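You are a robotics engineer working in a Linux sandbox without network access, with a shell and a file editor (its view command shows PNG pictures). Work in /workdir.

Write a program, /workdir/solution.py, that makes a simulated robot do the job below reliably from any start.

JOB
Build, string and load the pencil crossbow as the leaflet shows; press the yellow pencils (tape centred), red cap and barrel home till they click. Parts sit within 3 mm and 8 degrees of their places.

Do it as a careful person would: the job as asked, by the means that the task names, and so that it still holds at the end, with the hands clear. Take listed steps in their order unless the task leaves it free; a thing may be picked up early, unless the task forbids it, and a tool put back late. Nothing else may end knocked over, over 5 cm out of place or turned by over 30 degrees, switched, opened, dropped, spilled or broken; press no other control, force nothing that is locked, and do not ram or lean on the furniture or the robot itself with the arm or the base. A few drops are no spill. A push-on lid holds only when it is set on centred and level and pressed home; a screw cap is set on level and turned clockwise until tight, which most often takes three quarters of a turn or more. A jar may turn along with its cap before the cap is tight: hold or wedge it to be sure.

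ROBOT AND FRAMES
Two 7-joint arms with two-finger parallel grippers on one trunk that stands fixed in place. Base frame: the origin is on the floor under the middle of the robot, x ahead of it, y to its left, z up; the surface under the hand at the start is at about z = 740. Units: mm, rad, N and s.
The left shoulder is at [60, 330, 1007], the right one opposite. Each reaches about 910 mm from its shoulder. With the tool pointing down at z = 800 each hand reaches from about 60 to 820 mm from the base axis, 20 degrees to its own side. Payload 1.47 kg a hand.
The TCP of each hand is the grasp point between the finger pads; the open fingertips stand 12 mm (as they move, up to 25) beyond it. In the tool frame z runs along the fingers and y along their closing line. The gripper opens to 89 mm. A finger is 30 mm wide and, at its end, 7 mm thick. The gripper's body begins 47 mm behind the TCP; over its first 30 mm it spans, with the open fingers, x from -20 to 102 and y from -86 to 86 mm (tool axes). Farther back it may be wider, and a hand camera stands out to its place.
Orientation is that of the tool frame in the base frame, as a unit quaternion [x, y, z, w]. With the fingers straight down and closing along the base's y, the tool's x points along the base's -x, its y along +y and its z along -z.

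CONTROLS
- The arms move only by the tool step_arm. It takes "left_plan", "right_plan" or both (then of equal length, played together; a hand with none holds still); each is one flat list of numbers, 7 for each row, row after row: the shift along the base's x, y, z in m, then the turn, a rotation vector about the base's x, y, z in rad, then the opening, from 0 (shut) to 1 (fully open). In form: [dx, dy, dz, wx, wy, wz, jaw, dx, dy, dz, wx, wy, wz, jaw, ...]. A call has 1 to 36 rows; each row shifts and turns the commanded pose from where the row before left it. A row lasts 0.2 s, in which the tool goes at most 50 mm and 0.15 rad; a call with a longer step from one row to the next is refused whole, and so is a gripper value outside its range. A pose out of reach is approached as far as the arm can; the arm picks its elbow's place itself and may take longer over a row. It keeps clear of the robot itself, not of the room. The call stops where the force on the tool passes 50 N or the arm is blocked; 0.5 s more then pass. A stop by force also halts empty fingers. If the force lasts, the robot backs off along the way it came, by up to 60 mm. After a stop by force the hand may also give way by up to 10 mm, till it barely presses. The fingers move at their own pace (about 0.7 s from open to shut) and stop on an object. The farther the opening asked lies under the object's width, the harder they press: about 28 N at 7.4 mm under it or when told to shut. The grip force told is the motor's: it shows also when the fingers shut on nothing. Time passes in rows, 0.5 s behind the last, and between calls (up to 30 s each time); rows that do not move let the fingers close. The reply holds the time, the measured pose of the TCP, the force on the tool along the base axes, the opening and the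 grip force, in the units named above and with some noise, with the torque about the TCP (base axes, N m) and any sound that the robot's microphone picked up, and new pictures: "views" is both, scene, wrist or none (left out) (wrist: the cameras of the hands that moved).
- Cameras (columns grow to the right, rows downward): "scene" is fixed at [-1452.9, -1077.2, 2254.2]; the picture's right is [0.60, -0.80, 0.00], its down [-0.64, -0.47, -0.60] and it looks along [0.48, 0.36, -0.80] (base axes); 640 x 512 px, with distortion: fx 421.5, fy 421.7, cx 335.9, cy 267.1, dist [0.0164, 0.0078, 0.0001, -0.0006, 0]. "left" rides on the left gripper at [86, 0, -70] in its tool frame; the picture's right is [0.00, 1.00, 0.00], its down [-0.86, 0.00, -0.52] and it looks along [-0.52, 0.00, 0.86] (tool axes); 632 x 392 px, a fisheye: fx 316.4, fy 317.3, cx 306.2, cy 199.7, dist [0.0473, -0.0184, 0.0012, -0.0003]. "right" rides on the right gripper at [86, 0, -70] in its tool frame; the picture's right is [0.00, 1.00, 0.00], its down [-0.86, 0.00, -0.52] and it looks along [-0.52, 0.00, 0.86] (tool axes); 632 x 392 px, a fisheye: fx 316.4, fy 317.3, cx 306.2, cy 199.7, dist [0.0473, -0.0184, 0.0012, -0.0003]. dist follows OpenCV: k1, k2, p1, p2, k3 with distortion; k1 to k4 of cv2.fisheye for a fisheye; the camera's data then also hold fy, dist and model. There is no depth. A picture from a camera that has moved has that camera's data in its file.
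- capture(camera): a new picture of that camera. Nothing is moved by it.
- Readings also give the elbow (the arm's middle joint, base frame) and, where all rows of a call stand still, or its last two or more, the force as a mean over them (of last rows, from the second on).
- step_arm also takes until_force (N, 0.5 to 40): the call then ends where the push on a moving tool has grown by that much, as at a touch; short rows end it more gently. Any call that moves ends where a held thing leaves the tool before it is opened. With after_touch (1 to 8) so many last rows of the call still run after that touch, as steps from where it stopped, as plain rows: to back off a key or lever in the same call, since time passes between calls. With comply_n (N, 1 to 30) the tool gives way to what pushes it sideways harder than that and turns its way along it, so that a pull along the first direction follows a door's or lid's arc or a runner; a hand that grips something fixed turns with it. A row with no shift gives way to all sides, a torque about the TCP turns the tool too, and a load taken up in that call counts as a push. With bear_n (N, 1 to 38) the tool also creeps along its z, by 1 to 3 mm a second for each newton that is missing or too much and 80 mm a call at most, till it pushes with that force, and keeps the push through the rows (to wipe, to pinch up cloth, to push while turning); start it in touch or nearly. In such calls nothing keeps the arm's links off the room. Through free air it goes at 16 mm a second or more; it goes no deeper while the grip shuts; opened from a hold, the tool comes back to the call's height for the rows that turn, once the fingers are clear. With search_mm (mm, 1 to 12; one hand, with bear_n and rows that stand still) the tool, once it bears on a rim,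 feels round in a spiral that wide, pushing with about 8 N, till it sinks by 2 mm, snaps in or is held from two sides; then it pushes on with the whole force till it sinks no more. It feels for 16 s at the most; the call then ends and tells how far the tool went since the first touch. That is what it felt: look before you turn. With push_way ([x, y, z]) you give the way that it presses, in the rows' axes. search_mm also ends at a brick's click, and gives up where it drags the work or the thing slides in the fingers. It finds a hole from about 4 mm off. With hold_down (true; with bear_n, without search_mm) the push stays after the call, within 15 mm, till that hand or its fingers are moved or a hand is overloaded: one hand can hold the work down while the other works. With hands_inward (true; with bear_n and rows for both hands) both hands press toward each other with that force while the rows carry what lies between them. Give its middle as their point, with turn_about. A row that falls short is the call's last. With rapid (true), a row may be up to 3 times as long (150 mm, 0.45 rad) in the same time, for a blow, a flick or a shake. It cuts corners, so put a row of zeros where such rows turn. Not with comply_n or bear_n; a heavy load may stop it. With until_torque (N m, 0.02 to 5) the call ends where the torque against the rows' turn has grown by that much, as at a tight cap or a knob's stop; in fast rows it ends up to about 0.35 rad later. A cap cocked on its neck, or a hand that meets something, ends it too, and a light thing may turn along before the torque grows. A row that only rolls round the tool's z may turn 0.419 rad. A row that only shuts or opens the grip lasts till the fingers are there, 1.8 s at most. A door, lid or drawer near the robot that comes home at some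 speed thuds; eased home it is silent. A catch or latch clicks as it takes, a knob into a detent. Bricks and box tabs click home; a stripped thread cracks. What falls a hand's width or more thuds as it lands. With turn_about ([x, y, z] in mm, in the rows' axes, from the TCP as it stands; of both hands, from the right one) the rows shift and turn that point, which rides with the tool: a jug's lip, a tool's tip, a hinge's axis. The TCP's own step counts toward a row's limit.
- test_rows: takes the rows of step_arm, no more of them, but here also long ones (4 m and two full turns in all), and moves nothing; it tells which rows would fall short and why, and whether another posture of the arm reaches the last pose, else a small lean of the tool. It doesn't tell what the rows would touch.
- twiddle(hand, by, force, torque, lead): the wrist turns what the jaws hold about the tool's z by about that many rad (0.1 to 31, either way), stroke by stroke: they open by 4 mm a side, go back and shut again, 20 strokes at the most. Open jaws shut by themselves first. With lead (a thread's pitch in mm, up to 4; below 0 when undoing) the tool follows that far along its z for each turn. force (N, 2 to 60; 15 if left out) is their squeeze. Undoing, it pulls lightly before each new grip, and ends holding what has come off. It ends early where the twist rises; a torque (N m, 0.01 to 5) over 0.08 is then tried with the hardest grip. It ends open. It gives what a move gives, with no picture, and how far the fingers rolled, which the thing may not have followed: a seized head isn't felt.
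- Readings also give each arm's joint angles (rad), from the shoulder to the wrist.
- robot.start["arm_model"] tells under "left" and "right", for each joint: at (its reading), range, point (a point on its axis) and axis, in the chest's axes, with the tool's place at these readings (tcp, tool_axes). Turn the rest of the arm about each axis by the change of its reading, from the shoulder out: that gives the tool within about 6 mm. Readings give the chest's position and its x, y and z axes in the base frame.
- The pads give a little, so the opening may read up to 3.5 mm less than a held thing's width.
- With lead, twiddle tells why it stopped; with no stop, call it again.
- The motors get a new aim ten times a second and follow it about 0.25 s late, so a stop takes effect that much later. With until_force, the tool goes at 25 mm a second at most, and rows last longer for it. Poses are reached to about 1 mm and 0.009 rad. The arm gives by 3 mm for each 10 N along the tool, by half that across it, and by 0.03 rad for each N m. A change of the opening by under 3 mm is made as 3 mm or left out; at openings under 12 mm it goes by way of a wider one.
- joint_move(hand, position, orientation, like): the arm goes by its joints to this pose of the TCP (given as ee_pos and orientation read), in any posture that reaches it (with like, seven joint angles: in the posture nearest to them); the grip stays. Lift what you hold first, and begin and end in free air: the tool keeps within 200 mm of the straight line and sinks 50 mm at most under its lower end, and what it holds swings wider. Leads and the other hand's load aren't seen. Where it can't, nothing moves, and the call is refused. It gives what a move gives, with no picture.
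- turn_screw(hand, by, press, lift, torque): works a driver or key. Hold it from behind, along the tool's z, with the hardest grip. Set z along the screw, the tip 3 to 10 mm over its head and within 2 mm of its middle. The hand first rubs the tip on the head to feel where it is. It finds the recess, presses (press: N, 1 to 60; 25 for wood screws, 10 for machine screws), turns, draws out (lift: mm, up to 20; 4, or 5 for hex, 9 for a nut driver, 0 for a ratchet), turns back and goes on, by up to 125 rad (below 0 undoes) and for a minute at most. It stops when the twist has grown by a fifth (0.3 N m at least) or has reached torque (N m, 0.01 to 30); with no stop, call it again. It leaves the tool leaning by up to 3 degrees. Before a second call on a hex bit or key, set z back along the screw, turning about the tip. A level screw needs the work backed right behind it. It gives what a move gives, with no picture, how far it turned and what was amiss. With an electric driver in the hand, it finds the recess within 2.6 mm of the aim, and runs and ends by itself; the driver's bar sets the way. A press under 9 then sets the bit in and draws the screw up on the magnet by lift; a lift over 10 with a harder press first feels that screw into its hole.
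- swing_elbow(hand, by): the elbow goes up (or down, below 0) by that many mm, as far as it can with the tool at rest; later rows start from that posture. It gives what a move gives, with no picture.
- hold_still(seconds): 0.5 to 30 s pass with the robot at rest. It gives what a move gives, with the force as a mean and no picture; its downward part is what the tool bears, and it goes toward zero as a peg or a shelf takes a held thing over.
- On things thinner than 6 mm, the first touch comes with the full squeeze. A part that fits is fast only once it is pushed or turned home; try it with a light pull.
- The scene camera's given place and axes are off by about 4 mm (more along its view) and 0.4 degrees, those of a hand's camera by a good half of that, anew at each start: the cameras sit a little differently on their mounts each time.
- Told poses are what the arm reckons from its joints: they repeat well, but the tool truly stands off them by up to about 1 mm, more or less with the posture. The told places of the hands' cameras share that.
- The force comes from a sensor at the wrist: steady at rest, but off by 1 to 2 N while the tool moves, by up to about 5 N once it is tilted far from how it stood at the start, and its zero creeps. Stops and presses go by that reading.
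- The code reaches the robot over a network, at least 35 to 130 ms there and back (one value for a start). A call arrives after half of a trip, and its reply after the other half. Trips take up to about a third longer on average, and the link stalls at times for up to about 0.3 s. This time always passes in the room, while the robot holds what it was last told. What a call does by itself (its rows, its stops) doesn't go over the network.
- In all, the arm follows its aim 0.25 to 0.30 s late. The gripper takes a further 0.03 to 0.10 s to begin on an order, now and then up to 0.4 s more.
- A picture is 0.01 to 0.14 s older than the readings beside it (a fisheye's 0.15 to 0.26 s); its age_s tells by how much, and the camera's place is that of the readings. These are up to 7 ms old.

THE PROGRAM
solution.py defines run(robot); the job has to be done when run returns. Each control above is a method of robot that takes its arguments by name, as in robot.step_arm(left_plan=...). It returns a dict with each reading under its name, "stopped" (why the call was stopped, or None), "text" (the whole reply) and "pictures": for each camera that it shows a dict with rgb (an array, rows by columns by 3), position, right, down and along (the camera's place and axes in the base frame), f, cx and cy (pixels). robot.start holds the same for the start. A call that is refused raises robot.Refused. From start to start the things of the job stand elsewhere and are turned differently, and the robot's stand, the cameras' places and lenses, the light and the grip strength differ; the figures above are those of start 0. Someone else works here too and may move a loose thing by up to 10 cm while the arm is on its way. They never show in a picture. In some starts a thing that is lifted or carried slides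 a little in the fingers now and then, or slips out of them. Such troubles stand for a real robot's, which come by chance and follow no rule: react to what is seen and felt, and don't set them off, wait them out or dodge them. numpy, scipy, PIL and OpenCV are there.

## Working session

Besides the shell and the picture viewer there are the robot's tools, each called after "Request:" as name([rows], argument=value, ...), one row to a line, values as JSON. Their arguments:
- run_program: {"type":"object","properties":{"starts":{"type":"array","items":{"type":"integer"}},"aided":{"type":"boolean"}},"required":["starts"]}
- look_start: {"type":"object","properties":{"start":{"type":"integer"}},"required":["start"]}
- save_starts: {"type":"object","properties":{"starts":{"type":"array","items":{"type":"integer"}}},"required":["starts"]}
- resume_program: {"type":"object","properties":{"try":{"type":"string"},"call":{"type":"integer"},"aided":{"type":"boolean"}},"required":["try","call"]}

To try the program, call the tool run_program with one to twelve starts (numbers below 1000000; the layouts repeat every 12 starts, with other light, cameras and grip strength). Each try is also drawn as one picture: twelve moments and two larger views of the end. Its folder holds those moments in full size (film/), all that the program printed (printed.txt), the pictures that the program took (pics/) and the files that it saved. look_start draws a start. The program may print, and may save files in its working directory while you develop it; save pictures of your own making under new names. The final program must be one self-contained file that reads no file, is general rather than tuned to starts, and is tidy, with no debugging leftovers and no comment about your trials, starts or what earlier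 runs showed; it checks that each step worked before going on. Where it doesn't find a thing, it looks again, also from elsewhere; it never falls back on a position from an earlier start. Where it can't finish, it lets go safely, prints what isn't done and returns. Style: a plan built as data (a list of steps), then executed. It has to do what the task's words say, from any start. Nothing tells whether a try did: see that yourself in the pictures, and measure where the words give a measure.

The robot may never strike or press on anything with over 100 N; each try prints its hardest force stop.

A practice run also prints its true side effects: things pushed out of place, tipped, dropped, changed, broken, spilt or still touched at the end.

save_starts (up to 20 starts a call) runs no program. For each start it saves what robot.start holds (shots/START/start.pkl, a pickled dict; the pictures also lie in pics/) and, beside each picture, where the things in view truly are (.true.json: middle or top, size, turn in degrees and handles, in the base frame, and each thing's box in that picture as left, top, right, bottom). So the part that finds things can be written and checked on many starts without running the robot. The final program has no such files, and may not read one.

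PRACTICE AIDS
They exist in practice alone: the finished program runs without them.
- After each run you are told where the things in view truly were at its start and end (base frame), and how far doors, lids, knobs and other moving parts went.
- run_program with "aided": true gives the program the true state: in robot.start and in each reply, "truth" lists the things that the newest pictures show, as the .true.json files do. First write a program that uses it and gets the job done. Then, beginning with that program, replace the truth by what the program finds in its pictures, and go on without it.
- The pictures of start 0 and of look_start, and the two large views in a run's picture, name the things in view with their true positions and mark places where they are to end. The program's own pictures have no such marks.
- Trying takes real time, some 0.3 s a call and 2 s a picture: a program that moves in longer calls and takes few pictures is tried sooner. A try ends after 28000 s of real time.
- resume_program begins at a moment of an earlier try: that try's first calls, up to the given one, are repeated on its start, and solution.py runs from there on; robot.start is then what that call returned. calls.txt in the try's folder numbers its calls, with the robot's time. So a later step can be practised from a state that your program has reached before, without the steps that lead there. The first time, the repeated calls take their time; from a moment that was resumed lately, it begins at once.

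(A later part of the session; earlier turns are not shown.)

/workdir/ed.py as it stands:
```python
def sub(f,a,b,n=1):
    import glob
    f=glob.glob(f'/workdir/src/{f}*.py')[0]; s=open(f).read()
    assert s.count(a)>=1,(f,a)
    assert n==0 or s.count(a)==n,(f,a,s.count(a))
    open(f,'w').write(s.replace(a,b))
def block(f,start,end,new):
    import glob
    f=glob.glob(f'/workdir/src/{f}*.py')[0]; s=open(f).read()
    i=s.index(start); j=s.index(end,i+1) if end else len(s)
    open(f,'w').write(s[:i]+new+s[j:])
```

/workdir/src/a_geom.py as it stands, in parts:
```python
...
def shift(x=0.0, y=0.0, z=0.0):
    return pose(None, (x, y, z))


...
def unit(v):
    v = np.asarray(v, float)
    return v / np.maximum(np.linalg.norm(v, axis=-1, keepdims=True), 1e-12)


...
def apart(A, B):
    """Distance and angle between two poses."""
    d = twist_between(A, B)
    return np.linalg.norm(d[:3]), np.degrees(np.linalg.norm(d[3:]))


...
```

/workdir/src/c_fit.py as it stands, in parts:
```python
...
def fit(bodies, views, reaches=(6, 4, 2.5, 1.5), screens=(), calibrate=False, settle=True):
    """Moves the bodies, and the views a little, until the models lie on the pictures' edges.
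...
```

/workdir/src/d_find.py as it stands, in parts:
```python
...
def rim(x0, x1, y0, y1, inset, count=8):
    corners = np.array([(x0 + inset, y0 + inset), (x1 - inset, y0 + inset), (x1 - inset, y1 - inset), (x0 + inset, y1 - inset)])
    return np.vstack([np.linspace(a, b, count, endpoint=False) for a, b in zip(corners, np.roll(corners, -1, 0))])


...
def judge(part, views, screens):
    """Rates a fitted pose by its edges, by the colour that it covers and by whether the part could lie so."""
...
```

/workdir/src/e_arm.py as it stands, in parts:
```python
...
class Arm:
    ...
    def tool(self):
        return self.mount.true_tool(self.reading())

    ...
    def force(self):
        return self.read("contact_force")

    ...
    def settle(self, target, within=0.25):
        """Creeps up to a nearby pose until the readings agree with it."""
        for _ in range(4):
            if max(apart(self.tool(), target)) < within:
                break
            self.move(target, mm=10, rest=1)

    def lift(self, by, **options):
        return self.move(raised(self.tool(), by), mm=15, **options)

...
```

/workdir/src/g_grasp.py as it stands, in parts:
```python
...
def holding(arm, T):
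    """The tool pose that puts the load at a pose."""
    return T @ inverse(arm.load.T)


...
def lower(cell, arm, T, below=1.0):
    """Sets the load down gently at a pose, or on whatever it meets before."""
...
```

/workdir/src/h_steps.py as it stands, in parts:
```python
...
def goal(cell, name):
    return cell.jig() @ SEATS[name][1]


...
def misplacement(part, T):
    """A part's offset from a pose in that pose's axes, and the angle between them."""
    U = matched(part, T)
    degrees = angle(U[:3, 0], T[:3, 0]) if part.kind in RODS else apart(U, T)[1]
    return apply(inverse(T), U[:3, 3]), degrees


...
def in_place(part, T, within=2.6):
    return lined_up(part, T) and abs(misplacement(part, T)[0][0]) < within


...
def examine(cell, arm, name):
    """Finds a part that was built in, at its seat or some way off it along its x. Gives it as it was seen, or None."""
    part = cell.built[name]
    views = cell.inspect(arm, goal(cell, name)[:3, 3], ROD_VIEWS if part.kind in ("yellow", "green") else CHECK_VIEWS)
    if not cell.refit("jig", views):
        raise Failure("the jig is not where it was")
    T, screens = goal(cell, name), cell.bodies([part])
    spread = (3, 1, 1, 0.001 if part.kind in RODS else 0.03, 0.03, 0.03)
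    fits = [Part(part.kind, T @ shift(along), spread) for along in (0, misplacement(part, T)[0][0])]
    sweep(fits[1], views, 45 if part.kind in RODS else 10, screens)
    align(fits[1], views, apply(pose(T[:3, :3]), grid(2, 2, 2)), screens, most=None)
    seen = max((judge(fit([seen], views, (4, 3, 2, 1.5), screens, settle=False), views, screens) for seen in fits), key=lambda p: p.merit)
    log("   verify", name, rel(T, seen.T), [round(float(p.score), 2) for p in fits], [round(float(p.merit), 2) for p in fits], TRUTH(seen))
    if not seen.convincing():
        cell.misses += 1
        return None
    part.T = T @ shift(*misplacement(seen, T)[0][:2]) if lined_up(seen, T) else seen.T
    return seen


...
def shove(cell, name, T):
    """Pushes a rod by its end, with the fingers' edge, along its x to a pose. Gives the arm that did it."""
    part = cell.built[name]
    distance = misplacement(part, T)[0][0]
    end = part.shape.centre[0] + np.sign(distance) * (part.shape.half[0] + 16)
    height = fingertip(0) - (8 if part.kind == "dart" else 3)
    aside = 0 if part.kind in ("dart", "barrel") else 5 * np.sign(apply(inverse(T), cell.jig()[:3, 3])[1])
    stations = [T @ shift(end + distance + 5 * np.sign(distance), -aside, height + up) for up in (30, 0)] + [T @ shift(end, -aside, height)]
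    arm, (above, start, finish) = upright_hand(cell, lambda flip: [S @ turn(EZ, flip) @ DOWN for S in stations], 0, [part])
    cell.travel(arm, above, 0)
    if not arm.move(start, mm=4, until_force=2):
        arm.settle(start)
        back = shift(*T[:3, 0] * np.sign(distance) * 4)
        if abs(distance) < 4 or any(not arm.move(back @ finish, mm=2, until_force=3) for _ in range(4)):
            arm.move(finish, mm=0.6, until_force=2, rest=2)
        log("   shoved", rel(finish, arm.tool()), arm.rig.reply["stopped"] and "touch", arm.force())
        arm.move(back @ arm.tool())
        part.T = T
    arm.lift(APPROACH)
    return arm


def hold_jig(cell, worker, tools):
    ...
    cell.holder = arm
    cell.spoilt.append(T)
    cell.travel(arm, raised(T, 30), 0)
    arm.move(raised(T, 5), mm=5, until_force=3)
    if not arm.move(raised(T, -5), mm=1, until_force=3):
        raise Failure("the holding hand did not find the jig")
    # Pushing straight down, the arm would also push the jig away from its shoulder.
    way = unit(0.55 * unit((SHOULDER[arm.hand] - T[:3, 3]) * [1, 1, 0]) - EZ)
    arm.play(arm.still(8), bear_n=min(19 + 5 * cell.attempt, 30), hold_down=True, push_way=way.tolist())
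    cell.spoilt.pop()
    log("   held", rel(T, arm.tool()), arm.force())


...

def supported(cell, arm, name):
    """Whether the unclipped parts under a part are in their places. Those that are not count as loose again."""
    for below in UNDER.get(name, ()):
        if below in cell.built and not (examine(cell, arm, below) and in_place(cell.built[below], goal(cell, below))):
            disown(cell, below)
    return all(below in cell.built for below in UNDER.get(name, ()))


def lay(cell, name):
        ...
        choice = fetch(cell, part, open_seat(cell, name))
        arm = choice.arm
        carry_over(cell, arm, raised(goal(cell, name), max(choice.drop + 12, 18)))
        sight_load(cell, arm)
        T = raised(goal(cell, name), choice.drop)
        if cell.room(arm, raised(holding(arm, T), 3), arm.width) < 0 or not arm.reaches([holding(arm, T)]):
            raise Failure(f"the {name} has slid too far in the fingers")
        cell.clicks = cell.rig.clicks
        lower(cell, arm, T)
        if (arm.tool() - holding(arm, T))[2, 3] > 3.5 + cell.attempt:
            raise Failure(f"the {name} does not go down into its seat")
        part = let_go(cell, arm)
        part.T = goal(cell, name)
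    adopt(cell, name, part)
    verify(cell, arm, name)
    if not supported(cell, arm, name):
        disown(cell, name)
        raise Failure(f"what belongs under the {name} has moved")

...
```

```bash
cd /workdir && cat > /tmp/e.py <<'EOF'
import sys; sys.path.insert(0,'/workdir')
from ed import *
sub('e','''        """Creeps up to a nearby pose until the readings agree with it."""
        for _ in range(4):
            if max(apart(self.tool(), target)) < within:
''','''        """Creeps up to a nearby pose until the readings agree with it, unless something is in the way."""
        rest = self.force()
        for _ in range(4):
            if max(apart(self.tool(), target)) < within or np.linalg.norm(self.force() - rest) > 5:
''')
sub('h','bear_n=min(19 + 5 * cell.attempt, 30)','bear_n=min(24 + 3 * cell.attempt, 33)')
sub('h','''        lower(cell, arm, T)
        if (arm.tool() - holding(arm, T))[2, 3] > 3.5 + cell.attempt:
''','''        if nestle(cell, arm, T) > 3.5 + cell.attempt:
''')
sub('h','''def supported(cell, arm, name):''','''def nestle(cell, arm, T):
    """Lowers the load into a seat, trying a little to each side where it lands on the rim. Gives how high it stays."""
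    axes = unit(arm.tool()[:3, :2].T * [1, 1, 0])
    for aside in ((0, 0), (1, 0), (-1, 0), (2, 0), (-2, 0), (0, 1), (0, -1)):
        if any(aside):
            arm.lift(4)
        lower(cell, arm, shift(*aside @ axes) @ T)
        height = (arm.tool() - holding(arm, T))[2, 3]
        if height < 3:
            break
    return height


def supported(cell, arm, name):''')
sub('h','in_place(cell.built[below], goal(cell, below))):','in_place(cell.built[below], goal(cell, below), 6)):')
sub('h','''    seen = max((judge(fit([seen], views, (4, 3, 2, 1.5), screens, settle=False), views, screens) for seen in fits), key=lambda p: p.merit)
''','''    fits = [judge(fit([seen], views, (4, 3, 2, 1.5), screens, settle=False), views, screens) for seen in fits]
    seen = max(fits, key=lambda seen: seen.merit - 0.01 * min(abs(misplacement(seen, T)[0][0]), 5))
''')
sub('h','(part.shape.half[0] + 16)','(part.shape.half[0] + (15 if part.kind == "dart" else 16))')
EOF
python /tmp/e.py && cat src/a_geom.py
```

```text
"""Builds, strings and loads the pencil crossbow.

Every part is found by fitting a solid model of it to the edges in the pictures of the hand cameras.
Lengths are in mm, angles in degrees unless they are rotation vectors, and poses are 4 x 4 matrices.
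"""
import collections
import functools
import itertools

import cv2
import numpy as np
from scipy.spatial import ConvexHull, cKDTree
from scipy.spatial.transform import Rotation

HANDS = ("left", "right")
EX, EY, EZ = np.eye(3)


class Failure(Exception):
    """A step that could not be done."""


# ---------------------------------------------------------------- poses

def pose(rotation=None, place=(0, 0, 0)):
    T = np.eye(4)
    if rotation is not None:
        T[:3, :3] = rotation
    T[:3, 3] = place
    return T


def shift(x=0.0, y=0.0, z=0.0):
    return pose(None, (x, y, z))


def rotation(vector):
    return cv2.Rodrigues(np.array(vector, float))[0]


def rotation_vector(R):
    return Rotation.from_matrix(R[:3, :3]).as_rotvec()


def turn(axis, degrees):
    return pose(rotation(np.radians(degrees) * np.asarray(axis, float)))


def inverse(T):
    return pose(T[:3, :3].T, -T[:3, :3].T @ T[:3, 3])


def apply(T, points):
    return np.asarray(points, float) @ T[:3, :3].T + T[:3, 3]


def unit(v):
    v = np.asarray(v, float)
    return v / np.maximum(np.linalg.norm(v, axis=-1, keepdims=True), 1e-12)


def nudged(T, twist):
    """T shifted by twist[:3] and turned about its own origin by twist[3:], both along the outer axes."""
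    return pose(rotation(twist[3:]) @ T[:3, :3], T[:3, 3] + twist[:3])


def twist_between(A, B):
    """The nudge that takes A to B."""
    return np.r_[B[:3, 3] - A[:3, 3], rotation_vector(B[:3, :3] @ A[:3, :3].T)]


def apart(A, B):
    """Distance and angle between two poses."""
    d = twist_between(A, B)
    return np.linalg.norm(d[:3]), np.degrees(np.linalg.norm(d[3:]))


def heading(v):
    return np.degrees(np.arctan2(v[1], v[0]))


def wrap(degrees):
    return (degrees + 180) % 360 - 180


def angle(a, b):
    return np.degrees(np.arccos(np.clip(unit(a) @ unit(b), -1, 1)))


def raised(T, by):
    return shift(z=by) @ T


DOWN = turn(EY, 180)


# ---------------------------------------------------------------- solid models

def box(x0, x1, y0, y1, z0, z1):
    return np.array(list(itertools.product((x0, x1), (y0, y1), (z0, z1))), float)


def rod(stations, sides=12, phase=0.0):
    """A convex body of revolution about x, from (x, radius) pairs."""
    a = np.radians(phase) + 2 * np.pi * np.arange(sides) / sides
    return np.vstack([np.c_[np.full(sides, x), r * np.cos(a), r * np.sin(a)] for x, r in stations])


def mirrored(pieces, axis):
    return pieces + [p * np.where(np.arange(3) == axis, -1, 1) for p in pieces]


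def faces_and_edges(vertices):
    hull = ConvexHull(vertices)
    planes, face = [], []
    for e in hull.equations:
        same = [i for i, p in enumerate(planes) if np.abs(p - e).max() < 1e-4]
        face.append(same[0] if same else len(planes))
        if not same:
            planes.append(e)
    edges = []
    for i, corners in enumerate(hull.simplices):
        for k, j in enumerate(hull.neighbors[i]):
            if j > i and face[i] != face[j]:
                edges.append((corners[k - 1], corners[k - 2], face[i], face[j]))
    return np.array(planes), edges


class Shape:
    """A union of convex pieces, with sample points along its real edges."""

    def __init__(self, pieces, spacing=1.5, crease=40):
        self.pieces = [np.asarray(p, float) for p in pieces]
        self.corners = np.vstack(self.pieces)
        self.centre = (self.corners.min(0) + self.corners.max(0)) / 2
        self.half = np.ptp(self.corners, axis=0) / 2
        self.radius = np.linalg.norm(self.corners - self.centre, axis=1).max()
        solids = [faces_and_edges(p) for p in self.pieces]
        self.planes = np.vstack([s[0] for s in solids])
        self.first = np.cumsum([0] + [len(s[0]) for s in solids[:-1]])
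        volumes = [ConvexHull(p).volume for p in self.pieces]
        self.weight_centre = np.average([p.mean(0) for p in self.pieces], axis=0, weights=volumes)
        rows, offset = [], 0
        for vertices, (planes, edges) in zip(self.pieces, solids):
            for a, b, f, g in edges:
                length = np.linalg.norm(vertices[b] - vertices[a])
                count = int(round(length / max(spacing, length / 40)))
                rows += [np.r_[offset + a, offset + b, (k + .5) / count, planes[f, :3], planes[g, :3]]
                         for k in range(count)]
            offset += len(vertices)
        rows = np.array(rows)
        a, b = self.corners[rows[:, 0].astype(int)], self.corners[rows[:, 1].astype(int)]
        points, along, n1, n2 = a + (b - a) * rows[:, 2:3], unit(b - a), rows[:, 3:6], rows[:, 6:9]
        around = [np.cos(a) * n1 + np.sin(a) * np.cross(along, n1) for a in np.radians(np.arange(3.7, 360, 10))]
        filled = np.mean([self.depth(points + 0.12 * way) > 0 for way in around], axis=0)
        alone = 0.5 - np.arccos(np.clip((n1 * n2).sum(1), -1, 1)) / (2 * np.pi)
        hollow = (filled > 0.56) & (filled < 0.9)
        keep = hollow | (filled < 0.44) | (np.abs(filled - alone) < 0.03) & (alone > 0.4)
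        first, double = cKDTree(points).query_pairs(0.3 * spacing, output_type="ndarray").T
        keep[double[keep[first] & (alone[double] <= 0.4)]] = False
        self.points, self.along, self.n1, self.n2 = points[keep], along[keep], n1[keep], n2[keep]
        self.sharp = (hollow | (alone < 0.5 - crease / 360))[keep]
        self.hollow = hollow[keep]
        self.skin = np.vstack([self.corners, self.points])
        # The few edges across a long, thin shape are all that tells its place along itself.
        self.emphasis = 1 + 4 * (np.abs(self.along[:, 0]) < 0.5) * (self.half[0] > 6 * self.half[1])

    def depth(self, points):
        """How far inside the shape the points are; outside, minus a lower bound of the distance."""
        d = points @ self.planes[:, :3].T + self.planes[:, 3]
        return -np.maximum.reduceat(d, self.first, axis=-1).min(-1)

    def hides(self, points, eye):
        """Whether the shape stands between each point and the eye."""
        at = points @ self.planes[:, :3].T + self.planes[:, 3]
        rate = (eye - points) @ self.planes[:, :3].T
        rate = np.where(np.abs(rate) < 1e-9, 1e-9, rate)
        t = -(at + 0.03) / rate
        enter = np.maximum.reduceat(np.where(rate < 0, t, 0), self.first, axis=-1)
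        leave = np.minimum.reduceat(np.where(rate > 0, t, 1), self.first, axis=-1)
        return (np.maximum(enter, 0) < np.minimum(leave, 1)).any(-1)
```

```bash
cd /workdir && cat src/c_fit.py
```

```text
# ---------------------------------------------------------------- cameras

class Mount:
    """Where a hand's camera sits, with the errors found by calibration."""

    # shift and turn on the hand, focal length, principal point, offset of the arm's reckoning
    SPREAD = np.array([2.5] * 3 + [0.005] * 3 + [0.004, 2.5, 2.5] + [0.6] * 3)

    def __init__(self, tool, picture):
        self.told = inverse(tool) @ camera_pose(picture)
        self.error = np.zeros(12)
        self.wood = np.array([0.03, -0.25])

    def place(self):
        return nudged(self.told, self.error[:6])

    def true_tool(self, reading):
        return shift(*self.error[9:]) @ reading

    def reading_for(self, tool):
        return shift(*-self.error[9:]) @ tool


def camera_pose(picture):
    axes = np.array([picture["right"], picture["down"], picture["along"]], float).T
    return pose(Rotation.from_matrix(axes).as_matrix(), picture["position"])


class View:
    """One picture of a hand camera."""

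    SPREAD = np.array([0.35] * 3 + [0.0015] * 3)

    def __init__(self, hand, mount, picture, tcp, opening):
        self.hand, self.mount, self.opening = hand, mount, opening
        self.rgb = np.ascontiguousarray(picture["rgb"])
        self.size = np.array(self.rgb.shape[1::-1])
        self.focal = np.array([picture["f"], picture["fy"]])
        self.middle = np.array([picture["cx"], picture["cy"]])
        self.dist = np.array(picture["dist"], float)
        self.reading = pose(camera_pose(picture)[:3, :3] @ mount.told[:3, :3].T, tcp)
        self.error = np.zeros(6)

    def tool(self):
        return nudged(self.mount.true_tool(self.reading), self.error)

    def camera(self):
        return self.tool() @ self.mount.place()

    def eye(self):
        return self.camera()[:3, 3]

    def bend(self, theta):
        t, k = theta * theta, self.dist
        return 1 + t * (k[0] + t * (k[1] + t * (k[2] + t * k[3])))

    def project(self, points):
        q = apply(inverse(self.camera()), points)
        r = np.maximum(np.hypot(q[..., 0], q[..., 1]), 1e-9)
        theta = np.arctan2(r, q[..., 2])
        lens = self.mount.error[6:9]
        scale = theta * self.bend(np.minimum(theta, 1.4)) / r * (1 + lens[0])
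        return self.middle + lens[1:] + self.focal * q[..., :2] * scale[..., None]

    def rays(self, pixels):
        lens = self.mount.error[6:9]
        xy = (np.asarray(pixels, float) - self.middle - lens[1:]) / self.focal / (1 + lens[0])
        d = np.maximum(np.linalg.norm(xy, axis=-1), 1e-9)
        theta = d
        for _ in range(5):
            theta = d / self.bend(theta)
        q = np.concatenate([xy * (np.sin(theta) / d)[..., None], np.cos(theta)[..., None]], -1)
        return q @ self.camera()[:3, :3].T

    def at_height(self, pixels, z):
        d, eye = self.rays(pixels), self.eye()
        return eye + d * ((z - eye[2]) / np.minimum(d[..., 2], -1e-3))[..., None]

    def inside(self, pixels, margin=4):
        near_middle = np.linalg.norm((pixels - self.middle) / self.focal, axis=-1) < 1.08
        return ((pixels > margin) & (pixels < self.size - 1 - margin)).all(-1) & near_middle


@functools.lru_cache(10)
def smooth(view):
    """The picture with its grain evened out, and nearer to linear in the light."""
    return cv2.GaussianBlur(255 * (view.rgb.astype(np.float32) / 255) ** 1.6, (0, 0), 0.7)


def gradient(image):
    return [cv2.Sobel(image, -1, *order, scale=0.125) for order in ((1, 0), (0, 1))]


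def sample(image, pixels):
    m = np.asarray(pixels, np.float32)
    flat = m.reshape(-1, 2)
    count = len(flat)
    flat = np.resize(flat, (-(-max(count, 1) // 256), 256, 2)) if count else np.zeros((1, 256, 2), np.float32)
    out = cv2.remap(image, flat, None, cv2.INTER_LINEAR, borderMode=cv2.BORDER_REPLICATE)
    return out.reshape((-1,) + image.shape[2:])[:count].reshape(m.shape[:-1] + image.shape[2:])


# ---------------------------------------------------------------- fitting models to edges

LOOSE = np.array([30.0] * 3 + [0.5] * 3)
BLUR_SPREAD = 0.25  # pixels by which blur and shading may swell or shrink an outline


class Body:
    """A shape at a pose: in the base frame, or in a tool's frame where a hand is named.

    spread says how far a fit may move it, in its own axes; None leaves it where it is.
    """

    def __init__(self, shape, T, spread=None, hand=None, colour=None):
        self.shape, self.T, self.hand, self.colour = shape, T, hand, colour
        self.spread = None if spread is None else np.array(spread, float)
        self.score = self.support = self.swell = self.agreement = self.merit = 0.0

    def middle(self):
        return apply(self.T, self.shape.centre)

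    def heights(self):
        z = self.shape.corners @ self.T[2, :3] + self.T[2, 3]
        return z.min(), z.max()

    def seen_at(self, view):
        if self.hand is None:
            return self.T
        return view.tool() @ self.T if self.hand == view.hand else None


def in_line(eye, a, size_a, b, size_b):
    """Whether two balls may overlap as seen from the eye."""
    widths = [np.degrees(np.arcsin(size / d)) if size < d else 180
              for size, d in ((size_a, np.linalg.norm(a - eye)), (size_b, np.linalg.norm(b - eye)))]
    return angle(a - eye, b - eye) < sum(widths)


def visible_edges(view, body, others, most=None):
    """Indices of the body's edge samples that the view shows, and which of them lie on its outline."""
    T, s, eye = body.seen_at(view), body.shape, view.eye()
    local = apply(inverse(T), eye)
    to_eye = unit(local - s.points)
    f1, f2 = (to_eye * s.n1).sum(1), (to_eye * s.n2).sum(1)
    outline = (f1 * f2 < 0) & ~s.hollow
    index = np.flatnonzero((outline | s.sharp & (np.maximum(f1, f2) > 0)) & view.inside(view.project(apply(T, s.points))))
    index = index[::1 + len(index) // (most or 9999)]
    index = index[~s.hides(s.points[index], local)]
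    for other in others:
        O = None if other is body else other.seen_at(view)
        if O is not None and len(index) and in_line(eye, apply(T, s.centre), s.radius, apply(O, other.shape.centre), other.shape.radius):
            back = inverse(O)
            index = index[~other.shape.hides(apply(back @ T, s.points[index]), apply(back, eye))]
    return index, outline[index]


def find_edges(view, pixels, normals, reach, likeness=None, outward=None):
    """Looks across each expected edge. Gives the offset of the edge found, and how much it counts."""
    steps = np.arange(-reach - 1, reach + 1.01, 0.5)
    line = pixels[:, None] + normals[:, None] * steps[:, None]
    side = np.c_[-normals[:, 1], normals[:, 0]][:, None]
    profile = sum(sample(smooth(view), line + k * side) for k in (-1.5, 0, 1.5)) / 3
    slope = np.linalg.norm(profile[:, 2:] - profile[:, :-2], axis=2)
    contrast = 0.65 * slope / (profile[:, 1:-1].mean(2) + 20)
    peak = (slope[:, 1:-1] >= slope[:, 2:]) & (slope[:, 1:-1] >= slope[:, :-2])
    worth = peak * np.sqrt(contrast[:, 1:-1]) * np.exp(-0.5 * (steps[2:-2] / (0.7 * reach)) ** 2)
    if likeness is not None:
        out = (normals * outward[:, None] * 2.0)[:, None]
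        within, beyond = sample(likeness, line[:, 2:-2] - out), sample(likeness, line[:, 2:-2] + out)
        agrees = np.where(outward[:, None] != 0, 0.15 + 0.5 * within + np.clip(within - beyond, 0, 1), 0.3 + within)
        worth = worth * agrees
    row, j = np.arange(len(pixels)), worth.argmax(1) + 1
    a, b, c = slope[row, j - 1], slope[row, j], slope[row, j + 1]
    offset = steps[j + 1] + 0.5 * np.clip(0.5 * (a - c) / np.minimum(a - 2 * b + c, -1e-6), -1, 1)
    return offset, np.clip((contrast[row, j] - 0.015) / 0.05, 0, 1) * (worth.max(1) > 0)


def expected_edges(view, body, others, most=None):
    """The body's edge samples in the picture: indices, pixels, normals, outward sides, and shares of a full sample."""
    index, outline = visible_edges(view, body, others, most)
    T, s = body.seen_at(view), body.shape
    points = s.points[index]
    pixels, along, out = view.project(apply(T, [points, points + 0.1 * s.along[index], points + 0.1 * (s.n1 + s.n2)[index]]))
    along = along - pixels
    normals = unit(np.c_[-along[:, 1], along[:, 0]])
    outward = np.sign(((out - pixels) * normals).sum(1)) * outline
    share = np.linalg.norm(along, axis=1) / (0.1 * view.focal[0]) * np.linalg.norm(apply(T, points) - view.eye(), axis=1)
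    return index, pixels, normals, outward, np.clip(share, 0, 1)


def measure(view, body, others, reach):
    """As expected_edges, but with the pixels at which edges were found, and with their weights."""
    index, pixels, normals, outward, share = expected_edges(view, body, others)
    if not len(index):
        return None
    likeness = colour_map(view, body.colour) if body.colour in SOLID else None
    offset, weight = find_edges(view, pixels, normals, reach, likeness, outward)
    return index, pixels + normals * offset[:, None], normals, outward, weight, share


@functools.lru_cache(6)
def edge_field(view, colour, blur):
    """Blurred edge strength by doubled direction, and the gradient of the colour's likeness."""
    level = smooth(view).mean(2, keepdims=True) + 20
    gx, gy = (slope / level for slope in gradient(smooth(view)))
    doubled = np.dstack([(gx * gx - gy * gy).sum(2), 2 * (gx * gy).sum(2)])
    power = np.linalg.norm(doubled, axis=2, keepdims=True)
    like = colour_map(view, colour) if colour in SOLID else np.zeros(view.rgb.shape[:2], np.float32)
    field = np.dstack([doubled / (power + 0.05 ** 2), *gradient(4 * like)])
    return cv2.GaussianBlur(field, (0, 0), blur) * (blur / 1.5)


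def align(body, views, shifts, screens=(), most=120, blur=1.5):
    """Moves the body by that one of the shifts (outer axes) with which its edges agree best. Gives the agreement."""
    votes, total = np.zeros(len(shifts)), 1e-6
    for view in views:
        index, pixels, n, outward, share = expected_edges(view, body, list(screens) + own_fingers(view, [body]), most)
        share = share * body.shape.emphasis[index]
        centre = apply(body.seen_at(view), body.shape.centre)
        moves = shifts if body.hand is None else shifts @ view.tool()[:3, :3].T
        field = sample(edge_field(view, body.colour, blur), pixels + (view.project(centre + moves) - view.project(centre))[:, None])
        wanted = np.c_[n[:, 0] ** 2 - n[:, 1] ** 2, 2 * n[:, 0] * n[:, 1], -n * outward[:, None]] * share[:, None]
        votes += field.reshape(len(shifts), -1) @ wanted.ravel()
        total += share.sum()
    votes = votes / total - 0.001 * np.linalg.norm(shifts, axis=1)
    body.T = shift(*shifts[votes.argmax()]) @ body.T
    return votes.max()


def agreement(body, views, screens=(), blur=0.8):
    return align(body, views, np.zeros((1, 3)), screens, None, blur)


def sweep(body, views, reach, screens=(), step=1.0):
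    """Moves the body along its own x to where its edges agree best."""
    def vote(offset):
        return agreement(Body(body.shape, body.T @ shift(offset), None, body.hand, body.colour), views, screens, 1.5) - 0.001 * abs(offset)

    body.T = body.T @ shift(max(grid(reach, step=step)[:, 0], key=vote))
    return body


def grid(*spans, step=1.0):
    return np.array(list(itertools.product(*[step * np.arange(-round(s / step), round(s / step) + 1) for s in spans])))


def own_fingers(view, bodies):
    """The fingers of the view's hand as a screen, unless they are among the bodies."""
    shape = fingers(view.opening)
    return [] if any(b.shape is shape and b.hand == view.hand for b in bodies) else [Body(shape, np.eye(4), hand=view.hand)]


def fit(bodies, views, reaches=(6, 4, 2.5, 1.5), screens=(), calibrate=False, settle=True):
    """Moves the bodies, and the views a little, until the models lie on the pictures' edges.

    screens are bodies that only hide things. Each body's score is the share of its edges that were found.
    """
    slots, spreads = {}, []
    mounts = list({id(v.mount): v.mount for v in views}.values()) if calibrate else []
    movers = [b for b in bodies if b.spread is not None]
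    for thing in movers + (list(views) if settle else []) + mounts:
        slots[id(thing)] = len(spreads)
        spreads += list(thing.spread) + [BLUR_SPREAD] if isinstance(thing, Body) else list(thing.SPREAD)
    prior = 1 / np.array(spreads) ** 2
    starts = {id(b): b.T for b in movers}
    everything = list(bodies) + list(screens)
    for reach in reaches:
        found = []
        for view in views:
            others = everything + own_fingers(view, bodies)
            found += [(view, b, measure(view, b, others, reach)) for b in bodies if b.seen_at(view) is not None]
        found = [f for f in found if f[2] is not None]
        for tolerance in (max(0.6, reach / 2), max(0.5, reach / 4)):
            state = np.zeros(len(prior))
            for b in movers:
                state[slots[id(b)]:][:7] = np.r_[twist_between(np.eye(4), inverse(starts[id(b)]) @ b.T), b.swell]
            for thing in (list(views) if settle else []) + mounts:
                state[slots[id(thing)]:][:len(thing.error)] = thing.error
            H, g = np.diag(prior), prior * state
            tally = {id(b): np.array([0.0, 1e-6]) for b in bodies}
            for view, body, (index, pixels, normals, outward, weight, share) in found:
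                residual, columns, J = linearise(view, body, index, pixels, normals, outward, slots)
                w = weight * share / (1 + (residual / tolerance) ** 2) ** 2
                H[np.ix_(columns, columns)] += J.T @ (J * w[:, None])
                g[columns] += J.T @ (residual * w)
                tally[id(body)] += (weight * share * np.exp(-0.5 * (residual / 0.7) ** 2)).sum(), share.sum()
            step = -np.linalg.solve(H, g)
            for b in movers:
                b.T = b.T @ nudged(np.eye(4), step[slots[id(b)]:][:6])
                b.swell += step[slots[id(b)] + 6]
            for thing in (list(views) if settle else []) + mounts:
                thing.error = thing.error + step[slots[id(thing)]:][:len(thing.error)]
    for b in bodies:
        b.score, b.support = tally[id(b)][0] / tally[id(b)][1], tally[id(b)][1]
    return bodies[0]


def linearise(view, body, index, pixels, normals, outward, slots):
    """Residuals in pixels, and their derivatives by the unknowns that have a slot."""
    T, tool = body.seen_at(view), view.tool()
    X = apply(T, body.shape.points[index])
    probe = view.project(X + 0.01 * np.vstack([np.zeros(3), np.eye(3)])[:, None])
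    residual = ((probe[0] - pixels) * normals).sum(1) + body.swell * outward
    g = ((probe[1:] - probe[0]) * normals).sum(2).T / 0.01
    free = float(body.hand is None)
    columns, blocks = [], [np.zeros((len(X), 0))]

    def add(thing, *parts):
        if id(thing) in slots:
            blocks.extend(parts)
            columns.extend(slots[id(thing)] + np.arange(sum(p.shape[1] for p in parts)))

    add(body, g @ T[:3, :3], np.cross(X - T[:3, 3], g) @ T[:3, :3], outward[:, None])
    add(view, -g * free, -np.cross(X - tool[:3, 3], g) * free)
    add(view.mount, -g @ tool[:3, :3], -np.cross(X - view.eye(), g) @ tool[:3, :3],
        ((probe[0] - view.middle) * normals).sum(1, keepdims=True), normals, -g * free)
    return residual, np.array(columns, int), np.hstack(blocks)


def calibrate(jig, views):
    """Finds the errors of the cameras, and the jig's pose, from pictures of the jig and the open fingers."""
    for view in views:
        alone = Body(jig.shape, jig.T, (8, 8, 8, 0.02, 0.02, 0.02))
        align(alone, [view], grid(14, 14, 0), most=400)
        fit([alone], [view], (6, 5, 4, 3, 2), settle=False)
        view.error = twist_between(view.mount.true_tool(view.reading), jig.T @ inverse(alone.T) @ view.tool())
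    fit([jig], views, (2, 2, 2), calibrate=True)
    hands = [Body(fingers(v.opening), np.eye(4), hand=v.hand) for v in {v.hand: v for v in views}.values()]
    return fit([jig] + hands, views, (6, 4, 3, 2, 1.5), calibrate=True)
```

```bash
cd /workdir && cat src/d_find.py
```

```text
# ---------------------------------------------------------------- colours

# Colours are logs of red and blue over green, counted from those of the wooden boards.
HUES = {"green": (-0.73, -0.31), "blue": (-0.57, 0.76), "orange": (0.43, -0.57), "pink": (0.32, 0.25),
        "yellow": (0.08, -0.68), "red": (0.84, 0.11)}
SOLID = (*HUES, "black")
BROWN, GREY, BLACK = (0.19, -0.12), (-0.11, 0.14), (-0.115, 0.195)


@functools.lru_cache(8)
def chroma(view):
    """Each pixel's colour, as two logs of ratios, and the log of its brightness."""
    logs = np.log(cv2.GaussianBlur(view.rgb.astype(np.float32), (0, 0), 0.8) + 4)
    return np.dstack([logs[..., 0] - logs[..., 1], logs[..., 2] - logs[..., 1], logs.mean(2)])


def learn_wood(views):
    """Finds the colour that the boards have in the pictures of one camera."""
    pixels = np.vstack([chroma(v)[::3, ::3].reshape(-1, 3) for v in views])
    pixels, mount = pixels[pixels[:, 2] > np.percentile(pixels[:, 2], 60), :2], views[0].mount
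    for width in (0.07, 0.06, 0.05, 0.04, 0.03, 0.03, 0.03):
        weight = np.exp(-0.5 * (((pixels - mount.wood) / width) ** 2).sum(1))
        mount.wood = weight @ pixels / weight.sum()


def ramp(x, low, high):
    return np.clip((x - low) / (high - low), 0, 1)


@functools.lru_cache(8)
def relief(view):
    """How much brighter each pixel is than those around it, with boards and table brought to one level."""
    blueness = np.clip((chroma(view)[..., :2] - view.mount.wood) @ unit(GREY) / np.linalg.norm(GREY), 0, 1.3)
    level = chroma(view)[..., 2] + 0.24 * cv2.GaussianBlur(blueness, (0, 0), 1.0)
    around = cv2.medianBlur(np.clip(80 * (level - 2.8), 0, 255).astype(np.uint8), 81) / 80 + 2.806
    return (level - around).astype(np.float32)


def cornered(view, weight):
    """How much the edges around each pixel run in different directions, counting them by a weight."""
    gx, gy = gradient(chroma(view) * np.float32([1.5, 1.5, 1]))
    xx, yy, xy = (gx * gx).sum(2), (gy * gy).sum(2), (gx * gy).sum(2)
    power = xx + yy + 1e-9
    edges = np.dstack([power, xx - yy, 2 * xy]) * (weight * ramp(np.sqrt(power), 0.018, 0.04) / power)[..., None]
    edges = cv2.GaussianBlur(edges, (0, 0), 4.2 * view.focal[0] / (view.eye()[2] - TABLE))
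    return np.clip(3 * (edges[..., 0] - np.hypot(edges[..., 1], edges[..., 2])), 0, 1)


@functools.lru_cache(24)
def colour_map(view, colour):
    """How much each pixel looks like the colour, from 0 to 1."""
    tint, light = chroma(view)[..., :2] - np.float32(view.mount.wood), chroma(view)[..., 2]
    if colour in HUES:
        size, way = np.linalg.norm(HUES[colour]), unit(HUES[colour])
        along, across = tint @ way, tint @ [-way[1], way[0]]
        like = ramp(along / size, 0.3, 0.6) * np.exp(-(across / (0.06 + 0.25 * np.abs(along))) ** 2)
    elif colour == "wood":
        like = np.exp(-0.5 * (tint ** 2).sum(2) / 0.055 ** 2)
    elif colour == "brown":
        like = np.exp(-0.5 * ((tint - BROWN) ** 2).sum(2) / 0.09 ** 2) * ramp(-relief(view), 0, 0.2)
    elif colour == "black":
        dark = ramp(np.percentile(light, 90) - light, 0.7, 1.15) * ramp(np.linalg.norm(tint - BLACK, axis=2), 0.21, 0.12)
        like = cv2.morphologyEx(np.float32(dark), cv2.MORPH_CLOSE, cv2.getStructuringElement(cv2.MORPH_ELLIPSE, (7, 7)))
    elif colour == "rough":
        vivid = cv2.dilate(ramp(np.linalg.norm(tint - [-0.05, 0.05], axis=2), 0.2, 0.35), np.ones((7, 7)))
        bright = ramp(cv2.GaussianBlur(light, (0, 0), 3) - np.percentile(light, 90), -0.8, -0.55)
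        like = cornered(view, bright * (1 - vivid))
    elif colour == "print":
        fine = light - cv2.GaussianBlur(light, (0, 0), 3)
        like = ramp(cv2.GaussianBlur(np.abs(fine), (0, 0), 4), 0.015, 0.04)
    else:
        stands_out = np.maximum(ramp(relief(view), 0.05, 0.15), 0.6 * ramp(-relief(view), 0.12, 0.3))
        like = stands_out * ramp(np.linalg.norm(tint - [-0.06, 0.06], axis=2), 0.14, 0.08)
    return like.astype(np.float32)


def outline_mask(view, pieces, T, margin):
    """1 in the picture where convex pieces stand, and for a margin of pixels around them."""
    mask = np.zeros(view.rgb.shape[:2], np.uint8)
    for piece in pieces:
        pixels = view.project(apply(T, ((piece[:, None] + piece) / 2).reshape(-1, 3)))
        cv2.fillConvexPoly(mask, cv2.convexHull(np.clip(pixels, -2000, 2000).round().astype(np.int32)), 1)
    return cv2.dilate(mask, np.ones((2 * margin + 1,) * 2))


@functools.lru_cache(8)
def finger_mask(view):
    """1 where the hand stands in its camera's way."""
    outline = zip(view.opening / 2 + np.array([0, 12, 0, 45]), fingertip(view.opening) - np.array([0, 0, 60, 60]))
    pieces = mirrored([np.array([[x, y, z] for y, z in outline for x in (-18, 18)])], 1)
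    return outline_mask(view, pieces, view.tool(), 4)


def shows(view, point, margin=15):
    pixel = view.project(point)
    return bool(view.inside(pixel, margin)) and not sample(finger_mask(view), pixel)


# ---------------------------------------------------------------- searching the table

CELL = 3.0
BOARDS = ("jig", "rack", "tray")
AREA = (185, 960, -560, 700)


def unexplained(view, colour, known):
    """A colour's likeness, less what known bodies account for. Of a board, these are its edges and its rests."""
    mask = np.zeros(view.rgb.shape[:2], np.uint8)
    for body in [body for body in known if body.seen_at(view) is not None]:
        board = body.kind in BOARDS
        if colour != "black" or body.kind != "rack":
            mask |= outline_mask(view, body.shape.pieces[board:], body.seen_at(view), 4)
        if board and colour != "rough":
            slab = body.shape.pieces[0]
            for a, b, _, _ in faces_and_edges(slab)[1]:
                line = view.project(apply(body.T, np.linspace(slab[a], slab[b], 16)))
                cv2.polylines(mask, [np.clip(line, -2000, 2000).round().astype(np.int32)], False, 1, 6)
    return colour_map(view, colour) * (1 - np.float32(0.8) * mask)


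def atlas(views, colour, height, area, known):
    """A colour's likeness on a level plane over the table, as a mean over the views."""
    x, y = np.meshgrid(np.arange(*area[:2], CELL), np.arange(*area[2:], CELL), indexing="ij")
    points = np.dstack([x, y, np.full(x.shape, TABLE + height)])
    total, weights = np.zeros(x.shape), np.full(x.shape, 1e-3)
    for view in views:
        pixels = view.project(points)
        weight = view.inside(pixels) * (1 - sample(finger_mask(view), pixels)) * unit(view.eye() - points)[..., 2] ** 3
        total += weight * sample(unexplained(view, colour, known), pixels)
        weights += weight
    return (total / weights).astype(np.float32)


def match(views, probes, yaws, area=AREA, count=4, spacing=20.0, known=()):
    """The places and yaws on the table at which a pattern fits best, as (score, pose).

    Each probe is a colour, a height, points (x, y) and a weight: below 0 where the colour should be lacking.
    """
    margin = int(max(np.linalg.norm(p[2], axis=1).max() for p in probes) / CELL) + 2
    maps = {}
    for colour, height, _, _ in probes:
        if (colour, height) not in maps:
            maps[colour, height] = atlas(views, colour, height, np.add(area, CELL * margin * np.array([-1, 1, -1, 1])), known)
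    rows, columns = np.array(next(iter(maps.values())).shape) - 2 * margin
    best, best_yaw = np.full((rows, columns), -9, np.float32), np.zeros((rows, columns))
    for yaw in yaws:
        score = np.zeros_like(best)
        for colour, height, points, weight in probes:
            part = np.zeros_like(best)
            for i, j in margin + np.round(np.array(points) @ turn(EZ, yaw)[:2, :2].T / CELL).astype(int):
                part += maps[colour, height][i:i + rows, j:j + columns]
            score += part * (weight / len(points))
        best_yaw[score > best] = yaw
        best = np.maximum(best, score)
    found = []
    for _ in range(count):
        i, j = np.unravel_index(best.argmax(), best.shape)
        found.append((float(best[i, j]), shift(area[0] + CELL * i, area[2] + CELL * j, TABLE) @ turn(EZ, best_yaw[i, j])))
        cv2.circle(best, (int(j), int(i)), int(spacing / CELL), -9, -1)
    return found


def rim(x0, x1, y0, y1, inset, count=8):
    corners = np.array([(x0 + inset, y0 + inset), (x1 - inset, y0 + inset), (x1 - inset, y1 - inset), (x0 + inset, y1 - inset)])
    return np.vstack([np.linspace(a, b, count, endpoint=False) for a, b in zip(corners, np.roll(corners, -1, 0))])


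def wooden(height, *limits):
    return [("wood", height, rim(*limits, 6), 1), ("wood", height, rim(*limits, -9), -1)]


def lattice(xs, ys):
    return np.array(list(itertools.product(xs, ys)), float)


PATTERNS = {
    "jig": wooden(26, -165, 75, -87.5, 87.5) + [
        ("brown", 58, [(32, 0), (48, 0), (-14, 0), (0, 14), (0, -14), (0, 34), (0, -34), (-86, 6), (-86, -6)], 1)],
    "rack": wooden(BOARD, -110, 110, -150, 150) + [
        ("brown", 19, [(x + s * 6, y) for x, y, _, _ in RACK_RESTS for s in (-1, 1)], 1),
        ("green", 25, lattice([0, 40], [-60, 10, 80]), 0.4), ("yellow", 25, lattice([-80, -40], [-60, -15, 35, 80]), 0.4)],
    "tray": wooden(BOARD, -110, 110, -150, 150) + [("brown", 19, [r[:2] for r in TRAY_RESTS], 0.3)],
    "leaflet": [("print", z, lattice([z * 147 / 264], np.linspace(-190, 190, 12)), 0.33) for z in (0, 50, 110)] + [
        ("print", z, lattice([z * 147 / 264], [-235, 235]), -0.1) for z in (0, 50, 110)] + [
        ("print", 0, lattice([-16, -24], np.linspace(-190, 190, 12)), -0.7)],
}


ON_TABLE = (30, 30, 0.01, 1e-4, 1e-4, 0.2)
LEVEL = (30, 30, 30, 1e-4, 1e-4, 0.5)
ON_AXIS = (30, 30, 30, 1e-3, 0.1, 0.1)
COLOURS = {"saddle": "blue", "cap": "red", "tip": "orange", "yellow": "yellow", "green": "green", "barrel": "black",
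           "band": "rough", "peg": "rough", "dart": "pale"}
RODS = ("yellow", "green", "barrel", "dart")
LEAST_SCORE = collections.defaultdict(lambda: 0.45, peg=0.33, dart=0.4, barrel=0.5)
LEAST_MERIT = collections.defaultdict(lambda: 1.3, peg=1.1)


class Part(Body):
    """A body of a known kind."""

    def __init__(self, kind, T, spread=None, hand=None):
        super().__init__(SHAPES[kind], T, spread, hand, COLOURS.get(kind))
        self.kind, self.plausible = kind, True

    def spot(self):
        return self.T @ shift(*anchor(self.kind))

    def convincing(self):
        return self.plausible and self.score > LEAST_SCORE[self.kind]


def anchor(kind):
    """The point of a part at which its pattern is sighted."""
    return SHAPES[kind].centre if kind in ("peg", "dart") else SHAPES[kind].weight_centre


def ring(radius, count=12):
    return radius * np.array([[np.cos(a), np.sin(a)] for a in 2 * np.pi * np.arange(count) / count])


def part_pattern(kind, z):
    """The probes for a part whose middle is at a height, and the yaws to try."""
    colour = COLOURS[kind]
    if kind == "peg":
        return [(colour, z, lattice(range(-33, 34, 6), [-6, 0, 6]), 1), (colour, z, rim(-54, 54, -28, 28, 0, 5), -1)], range(0, 180, 10)
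    if kind not in RODS:
        inner, outer = {"saddle": (9, 28), "cap": (11, 48), "tip": (6, 36), "band": (10, 26)}[kind]
        return [(colour, z, np.vstack([ring(inner, 8), ring(inner / 2, 4)]), 1), (colour, z, ring(outer), -1)], [0]
    half = {"yellow": 84, "green": 84, "barrel": 37, "dart": 32}[kind]
    along = np.linspace(-half, half, 15)
    probes = [(colour, z, lattice(along[np.abs(along) > 15] if kind == "yellow" else along, [0]), 1),
              (colour, z, lattice(along, [-10, 10]), -1)]
    if kind == "dart":
        return probes + [("pink", z, lattice([36, 40, 44], [-2, 2]), 1.5)], range(0, 360, 3)
    return probes + [(colour, z, lattice([-half - 12, half + 12], [0]), -0.3)], np.arange(0, 180, 3 if half < 50 else 1.5)


@functools.lru_cache(None)
def resting_attitudes(kind):
    """The ways in which a part can lie on a level top."""
    shape = SHAPES[kind]
    hull, ups = ConvexHull(shape.corners), []
    for corners, plane in zip(shape.corners[hull.simplices], hull.equations):
        foot = shape.weight_centre - (plane[:3] @ shape.weight_centre + plane[3]) * plane[:3]
        if (np.linalg.lstsq(np.vstack([corners.T, np.ones(3)]), np.r_[foot, 1], rcond=None)[0] > -0.02).all():
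            ups += [-plane[:3]] * all(angle(-plane[:3], S[:3, :3] @ up) > 10 for up in ups for S in SYMMETRIES[kind])
    return [pose(Rotation.align_vectors([EZ], [up])[0].as_matrix()) for up in ups]


def attitudes(kind, spot, thorough):
    """Orientations from which to look for a part."""
    if kind in RODS:
        slopes = (0, 5, -5, 10, -10, 16, -16, 24, -24) if thorough else (0,)
        return [turn(EZ, heading(spot[:3, 0]) + yaw) @ turn(EY, slope) for yaw in (0, -2, 2) for slope in slopes]
    span = {"saddle": 90, "band": 180}.get(kind, 360)
    resting = [turn(EZ, yaw) @ R for R in resting_attitudes(kind) for yaw in range(0, span if R[2, 2] > 0.9 else 360, 12)]
    leaning = [turn(EZ, yaw + way) @ turn(EX, 20) @ turn(EZ, -way) for yaw in range(0, span, 12) for way in range(0, 360, 60)]
    any_way = [pose(R) for R in Rotation.random(900 * (kind == "tip"), random_state=1).as_matrix()]
    return resting + (leaning + any_way) * thorough


def gap(a, b, limit):
    """How far apart two bodies are, up to a limit; below 0 where they overlap."""
    if np.linalg.norm(a.middle() - b.middle()) < a.shape.radius + b.shape.radius + limit:
        for one, other in ((a, b), (b, a)):
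            points = apply(inverse(other.T) @ one.T, one.shape.skin)
            points = points[(np.abs(points - other.shape.centre) < other.shape.half + limit).all(1)]
            if len(points):
                limit = min(limit, -other.shape.depth(points).max())
    return limit


def clearance(body, others, limit):
    """How far a body is from the table and from other bodies, up to a limit."""
    low = body.heights()[0]
    limit = min(limit, low - TABLE)
    for other in others:
        if other.heights()[1] > low - limit:
            limit = gap(body, other, limit)
    return limit


def colour_cover(part, view):
    """How well a part's outline and the patch of its colour cover each other, from 0 to 1."""
    mask, like = outline_mask(view, part.shape.pieces, part.T, 0), colour_map(view, part.colour)
    margin = (4 if part.kind in RODS else 12) * view.focal[0] / np.linalg.norm(view.eye() - part.middle())
    seen = outline_mask(view, part.shape.pieces, part.T, min(int(margin), 40)) * (1 - finger_mask(view))
    return (like * mask * seen).sum() / ((np.maximum(like, mask) * seen).sum() + 1)


def judge(part, views, screens):
    """Rates a fitted pose by its edges, by the colour that it covers and by whether the part could lie so."""
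    free = clearance(part, screens, 15)
    sunk = max(-clearance(part, [body for body in screens if body.kind in BOARDS], 0) - 1.5 - (part.kind in RODS), 0)
    cover = np.mean([colour_cover(part, view) for view in views]) if part.colour in SOLID else 0.5
    part.agreement = agreement(part, views, screens)
    part.merit = part.score + part.agreement + cover - 0.16 * sunk - 0.04 * np.clip(-free - 2, 0, 4) - 0.02 * max(free - 2, 0)
    part.plausible = cover > 0.25 and free < 12
    return part


def levelled(part):
    """The nearest pose in which a part stands upright, if there is one within 25 degrees."""
    up = max((part.T[:3, :3] @ S[:3, 2] for S in SYMMETRIES[part.kind]), key=lambda up: up[2])
    if part.kind in RODS or angle(up, EZ) > 25:
        return None
    return nudged(part.T, np.r_[0, 0, 0, unit(np.cross(up, EZ)) * np.radians(angle(up, EZ))])


def recognise(kind, spot, views, screens, thorough, hunch=None):
    """The best fitting pose of a part that was sighted at a spot. A hunch is one more pose to start from."""
    place, seeds, fits = spot[:3, 3], [], []
    scale = np.mean([v.focal[0] / np.linalg.norm(v.eye() - place) for v in views])
    shifts = grid(*{"peg": (14, 8, 8), "cap": (10, 6, 6)}.get(kind, (6, 6, 6)), step=2)

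    def refine(T, spread=ON_AXIS if kind in RODS else LOOSE):
        part = Part(kind, T, spread)
        align(part, views, grid(3, 3, 3), screens)
        fits.append(judge(fit([part], views, (max(2.5 * scale, 3), 3, 2, 1.5), screens, settle=False), views, screens))

    def best():
        return max(fits, key=lambda part: part.merit)

    for R in attitudes(kind, spot, thorough):
        part = Part(kind, shift(*place) @ R @ shift(*-anchor(kind)))
        moves = apply(R, shifts)
        moves[:, 2] = np.maximum(moves[:, 2], TABLE - 2 - part.heights()[0])
        seeds.append((align(part, views, moves, most=None if kind in RODS else 100, blur=max(1.5, round(1.2 * scale))), part.T))
    seeds = [T for _, T in sorted(seeds, key=lambda seed: -seed[0])]
    for T in seeds[:12 if thorough and kind not in RODS else 4] + [hunch] * (hunch is not None):
        refine(T)
    if kind == "tip":
        for T in [best().T @ turn(EZ, yaw) @ turn(EX, flip) for yaw in (0, 90, 180, 270) for flip in (0, 180)]:
            refine(T)
    if thorough and kind in RODS:
        refine(sweep(Part(kind, best().T), views, 18, screens).T)
    for degrees in (9, 5) if thorough else ():
        if best().score < LEAST_SCORE[kind] + 0.2:
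            about, back = best().spot(), shift(*-anchor(kind))
            for axis, sign in itertools.product(np.eye(3)[kind in RODS:], (1, -1)):
                refine(about @ turn(axis, sign * degrees / (3 if kind in RODS else 1)) @ back)
    for part in sorted(fits, key=lambda part: -part.merit)[:3]:
        if levelled(part) is not None:
            refine(levelled(part), LEVEL)
            fits[-1].merit += 0.06 if part.colour == "rough" else 0.015
    return best()


def sight(kind, views, area, known, heights, count=1):
    """The spots within an area that look most like a part, known bodies apart."""
    masks = [b for b in known if COLOURS[kind] in ("rough", "black") or b.kind not in BOARDS]
    masks += [Part("label", b.T) for b in masks if b.kind in ("rack", "tray")]
    matches = [(score, raised(T, z)) for z in heights for score, T in match(views, *part_pattern(kind, z), area, count, 32, masks)]
    jig, spots = next(body for body in known if body.kind == "jig"), []
    for score, T in sorted(matches, key=lambda m: -m[0]):
        borne = T[2, 3] < TABLE + 42 or jig.shape.depth(apply(inverse(jig.T), [*T[:2, 3], TABLE + 13])) > -30
        if score > 0.2 and borne and all(np.linalg.norm((T - other)[:2, 3]) > 28 for other in spots):
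            log("      sight", kind, round(score, 2), T[:3, 3])
            spots.append(T)
    return spots[:count]


def focused(spot, colour, views):
    """A spot moved along the line of sight to where the views agree best on a colour around it."""
    ray = np.mean([view.eye() for view in views], axis=0) - spot[:3, 3]
    moves = np.outer(np.arange(max(TABLE + 4 - spot[2, 3], -36), 37, 2), ray / ray[2])
    points = spot[:3, 3] + moves[:, None] + grid(24, 24, 0, step=3)
    like = np.array([sample(colour_map(view, colour), view.project(points)) for view in views])
    return shift(*moves[(like.var(0).sum(1) / (like.mean(0).sum(1) + 1e-3)).argmin()]) @ spot


def identify(kind, spots, views, known, thorough, hunch=None):
    """The best fit of a part at any of the spots, the likelier ones coming first. None where no view shows them."""
    fits = []
    for rank, spot in enumerate(spots):
        near = sorted((v for v in views if shows(v, spot[:3, 3])), key=lambda v: np.linalg.norm(v.eye() - spot[:3, 3]))[:3]
        if near:
            part = recognise(kind, spot, near, known, thorough, hunch)
            if thorough and kind not in RODS and apart(part.spot(), spot)[0] > 5:
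                part = max(part, recognise(kind, part.spot(), near, known, thorough), key=lambda part: part.merit)
            log("      fit", kind, part.middle(), "tilt", round(angle(part.T[:3, 2], EZ)), np.array([part.score, part.agreement, part.merit]), part.plausible)
            fits.append((part.merit + 0.3 * part.plausible - 0.04 * rank, part))
    return max(fits, key=lambda entry: entry[0])[1] if fits else None


def find_furniture(kind, views, taken):
    """The jig, a board or the leaflet, in pictures of the whole table."""
    for _, T in match(views, PATTERNS[kind], range(-45, 46, 2) if kind == "leaflet" else range(0, 360, 3), spacing=60):
        body = Part(kind, T, ON_TABLE)
        if all(np.linalg.norm(body.middle() - other.middle()) > 150 for other in taken):
            return fit([body], views, (12, 8, 5, 3) if kind == "jig" else (6, 4, 3, 2), taken, settle=False)
    raise Failure(f"the {kind} was not found")
```

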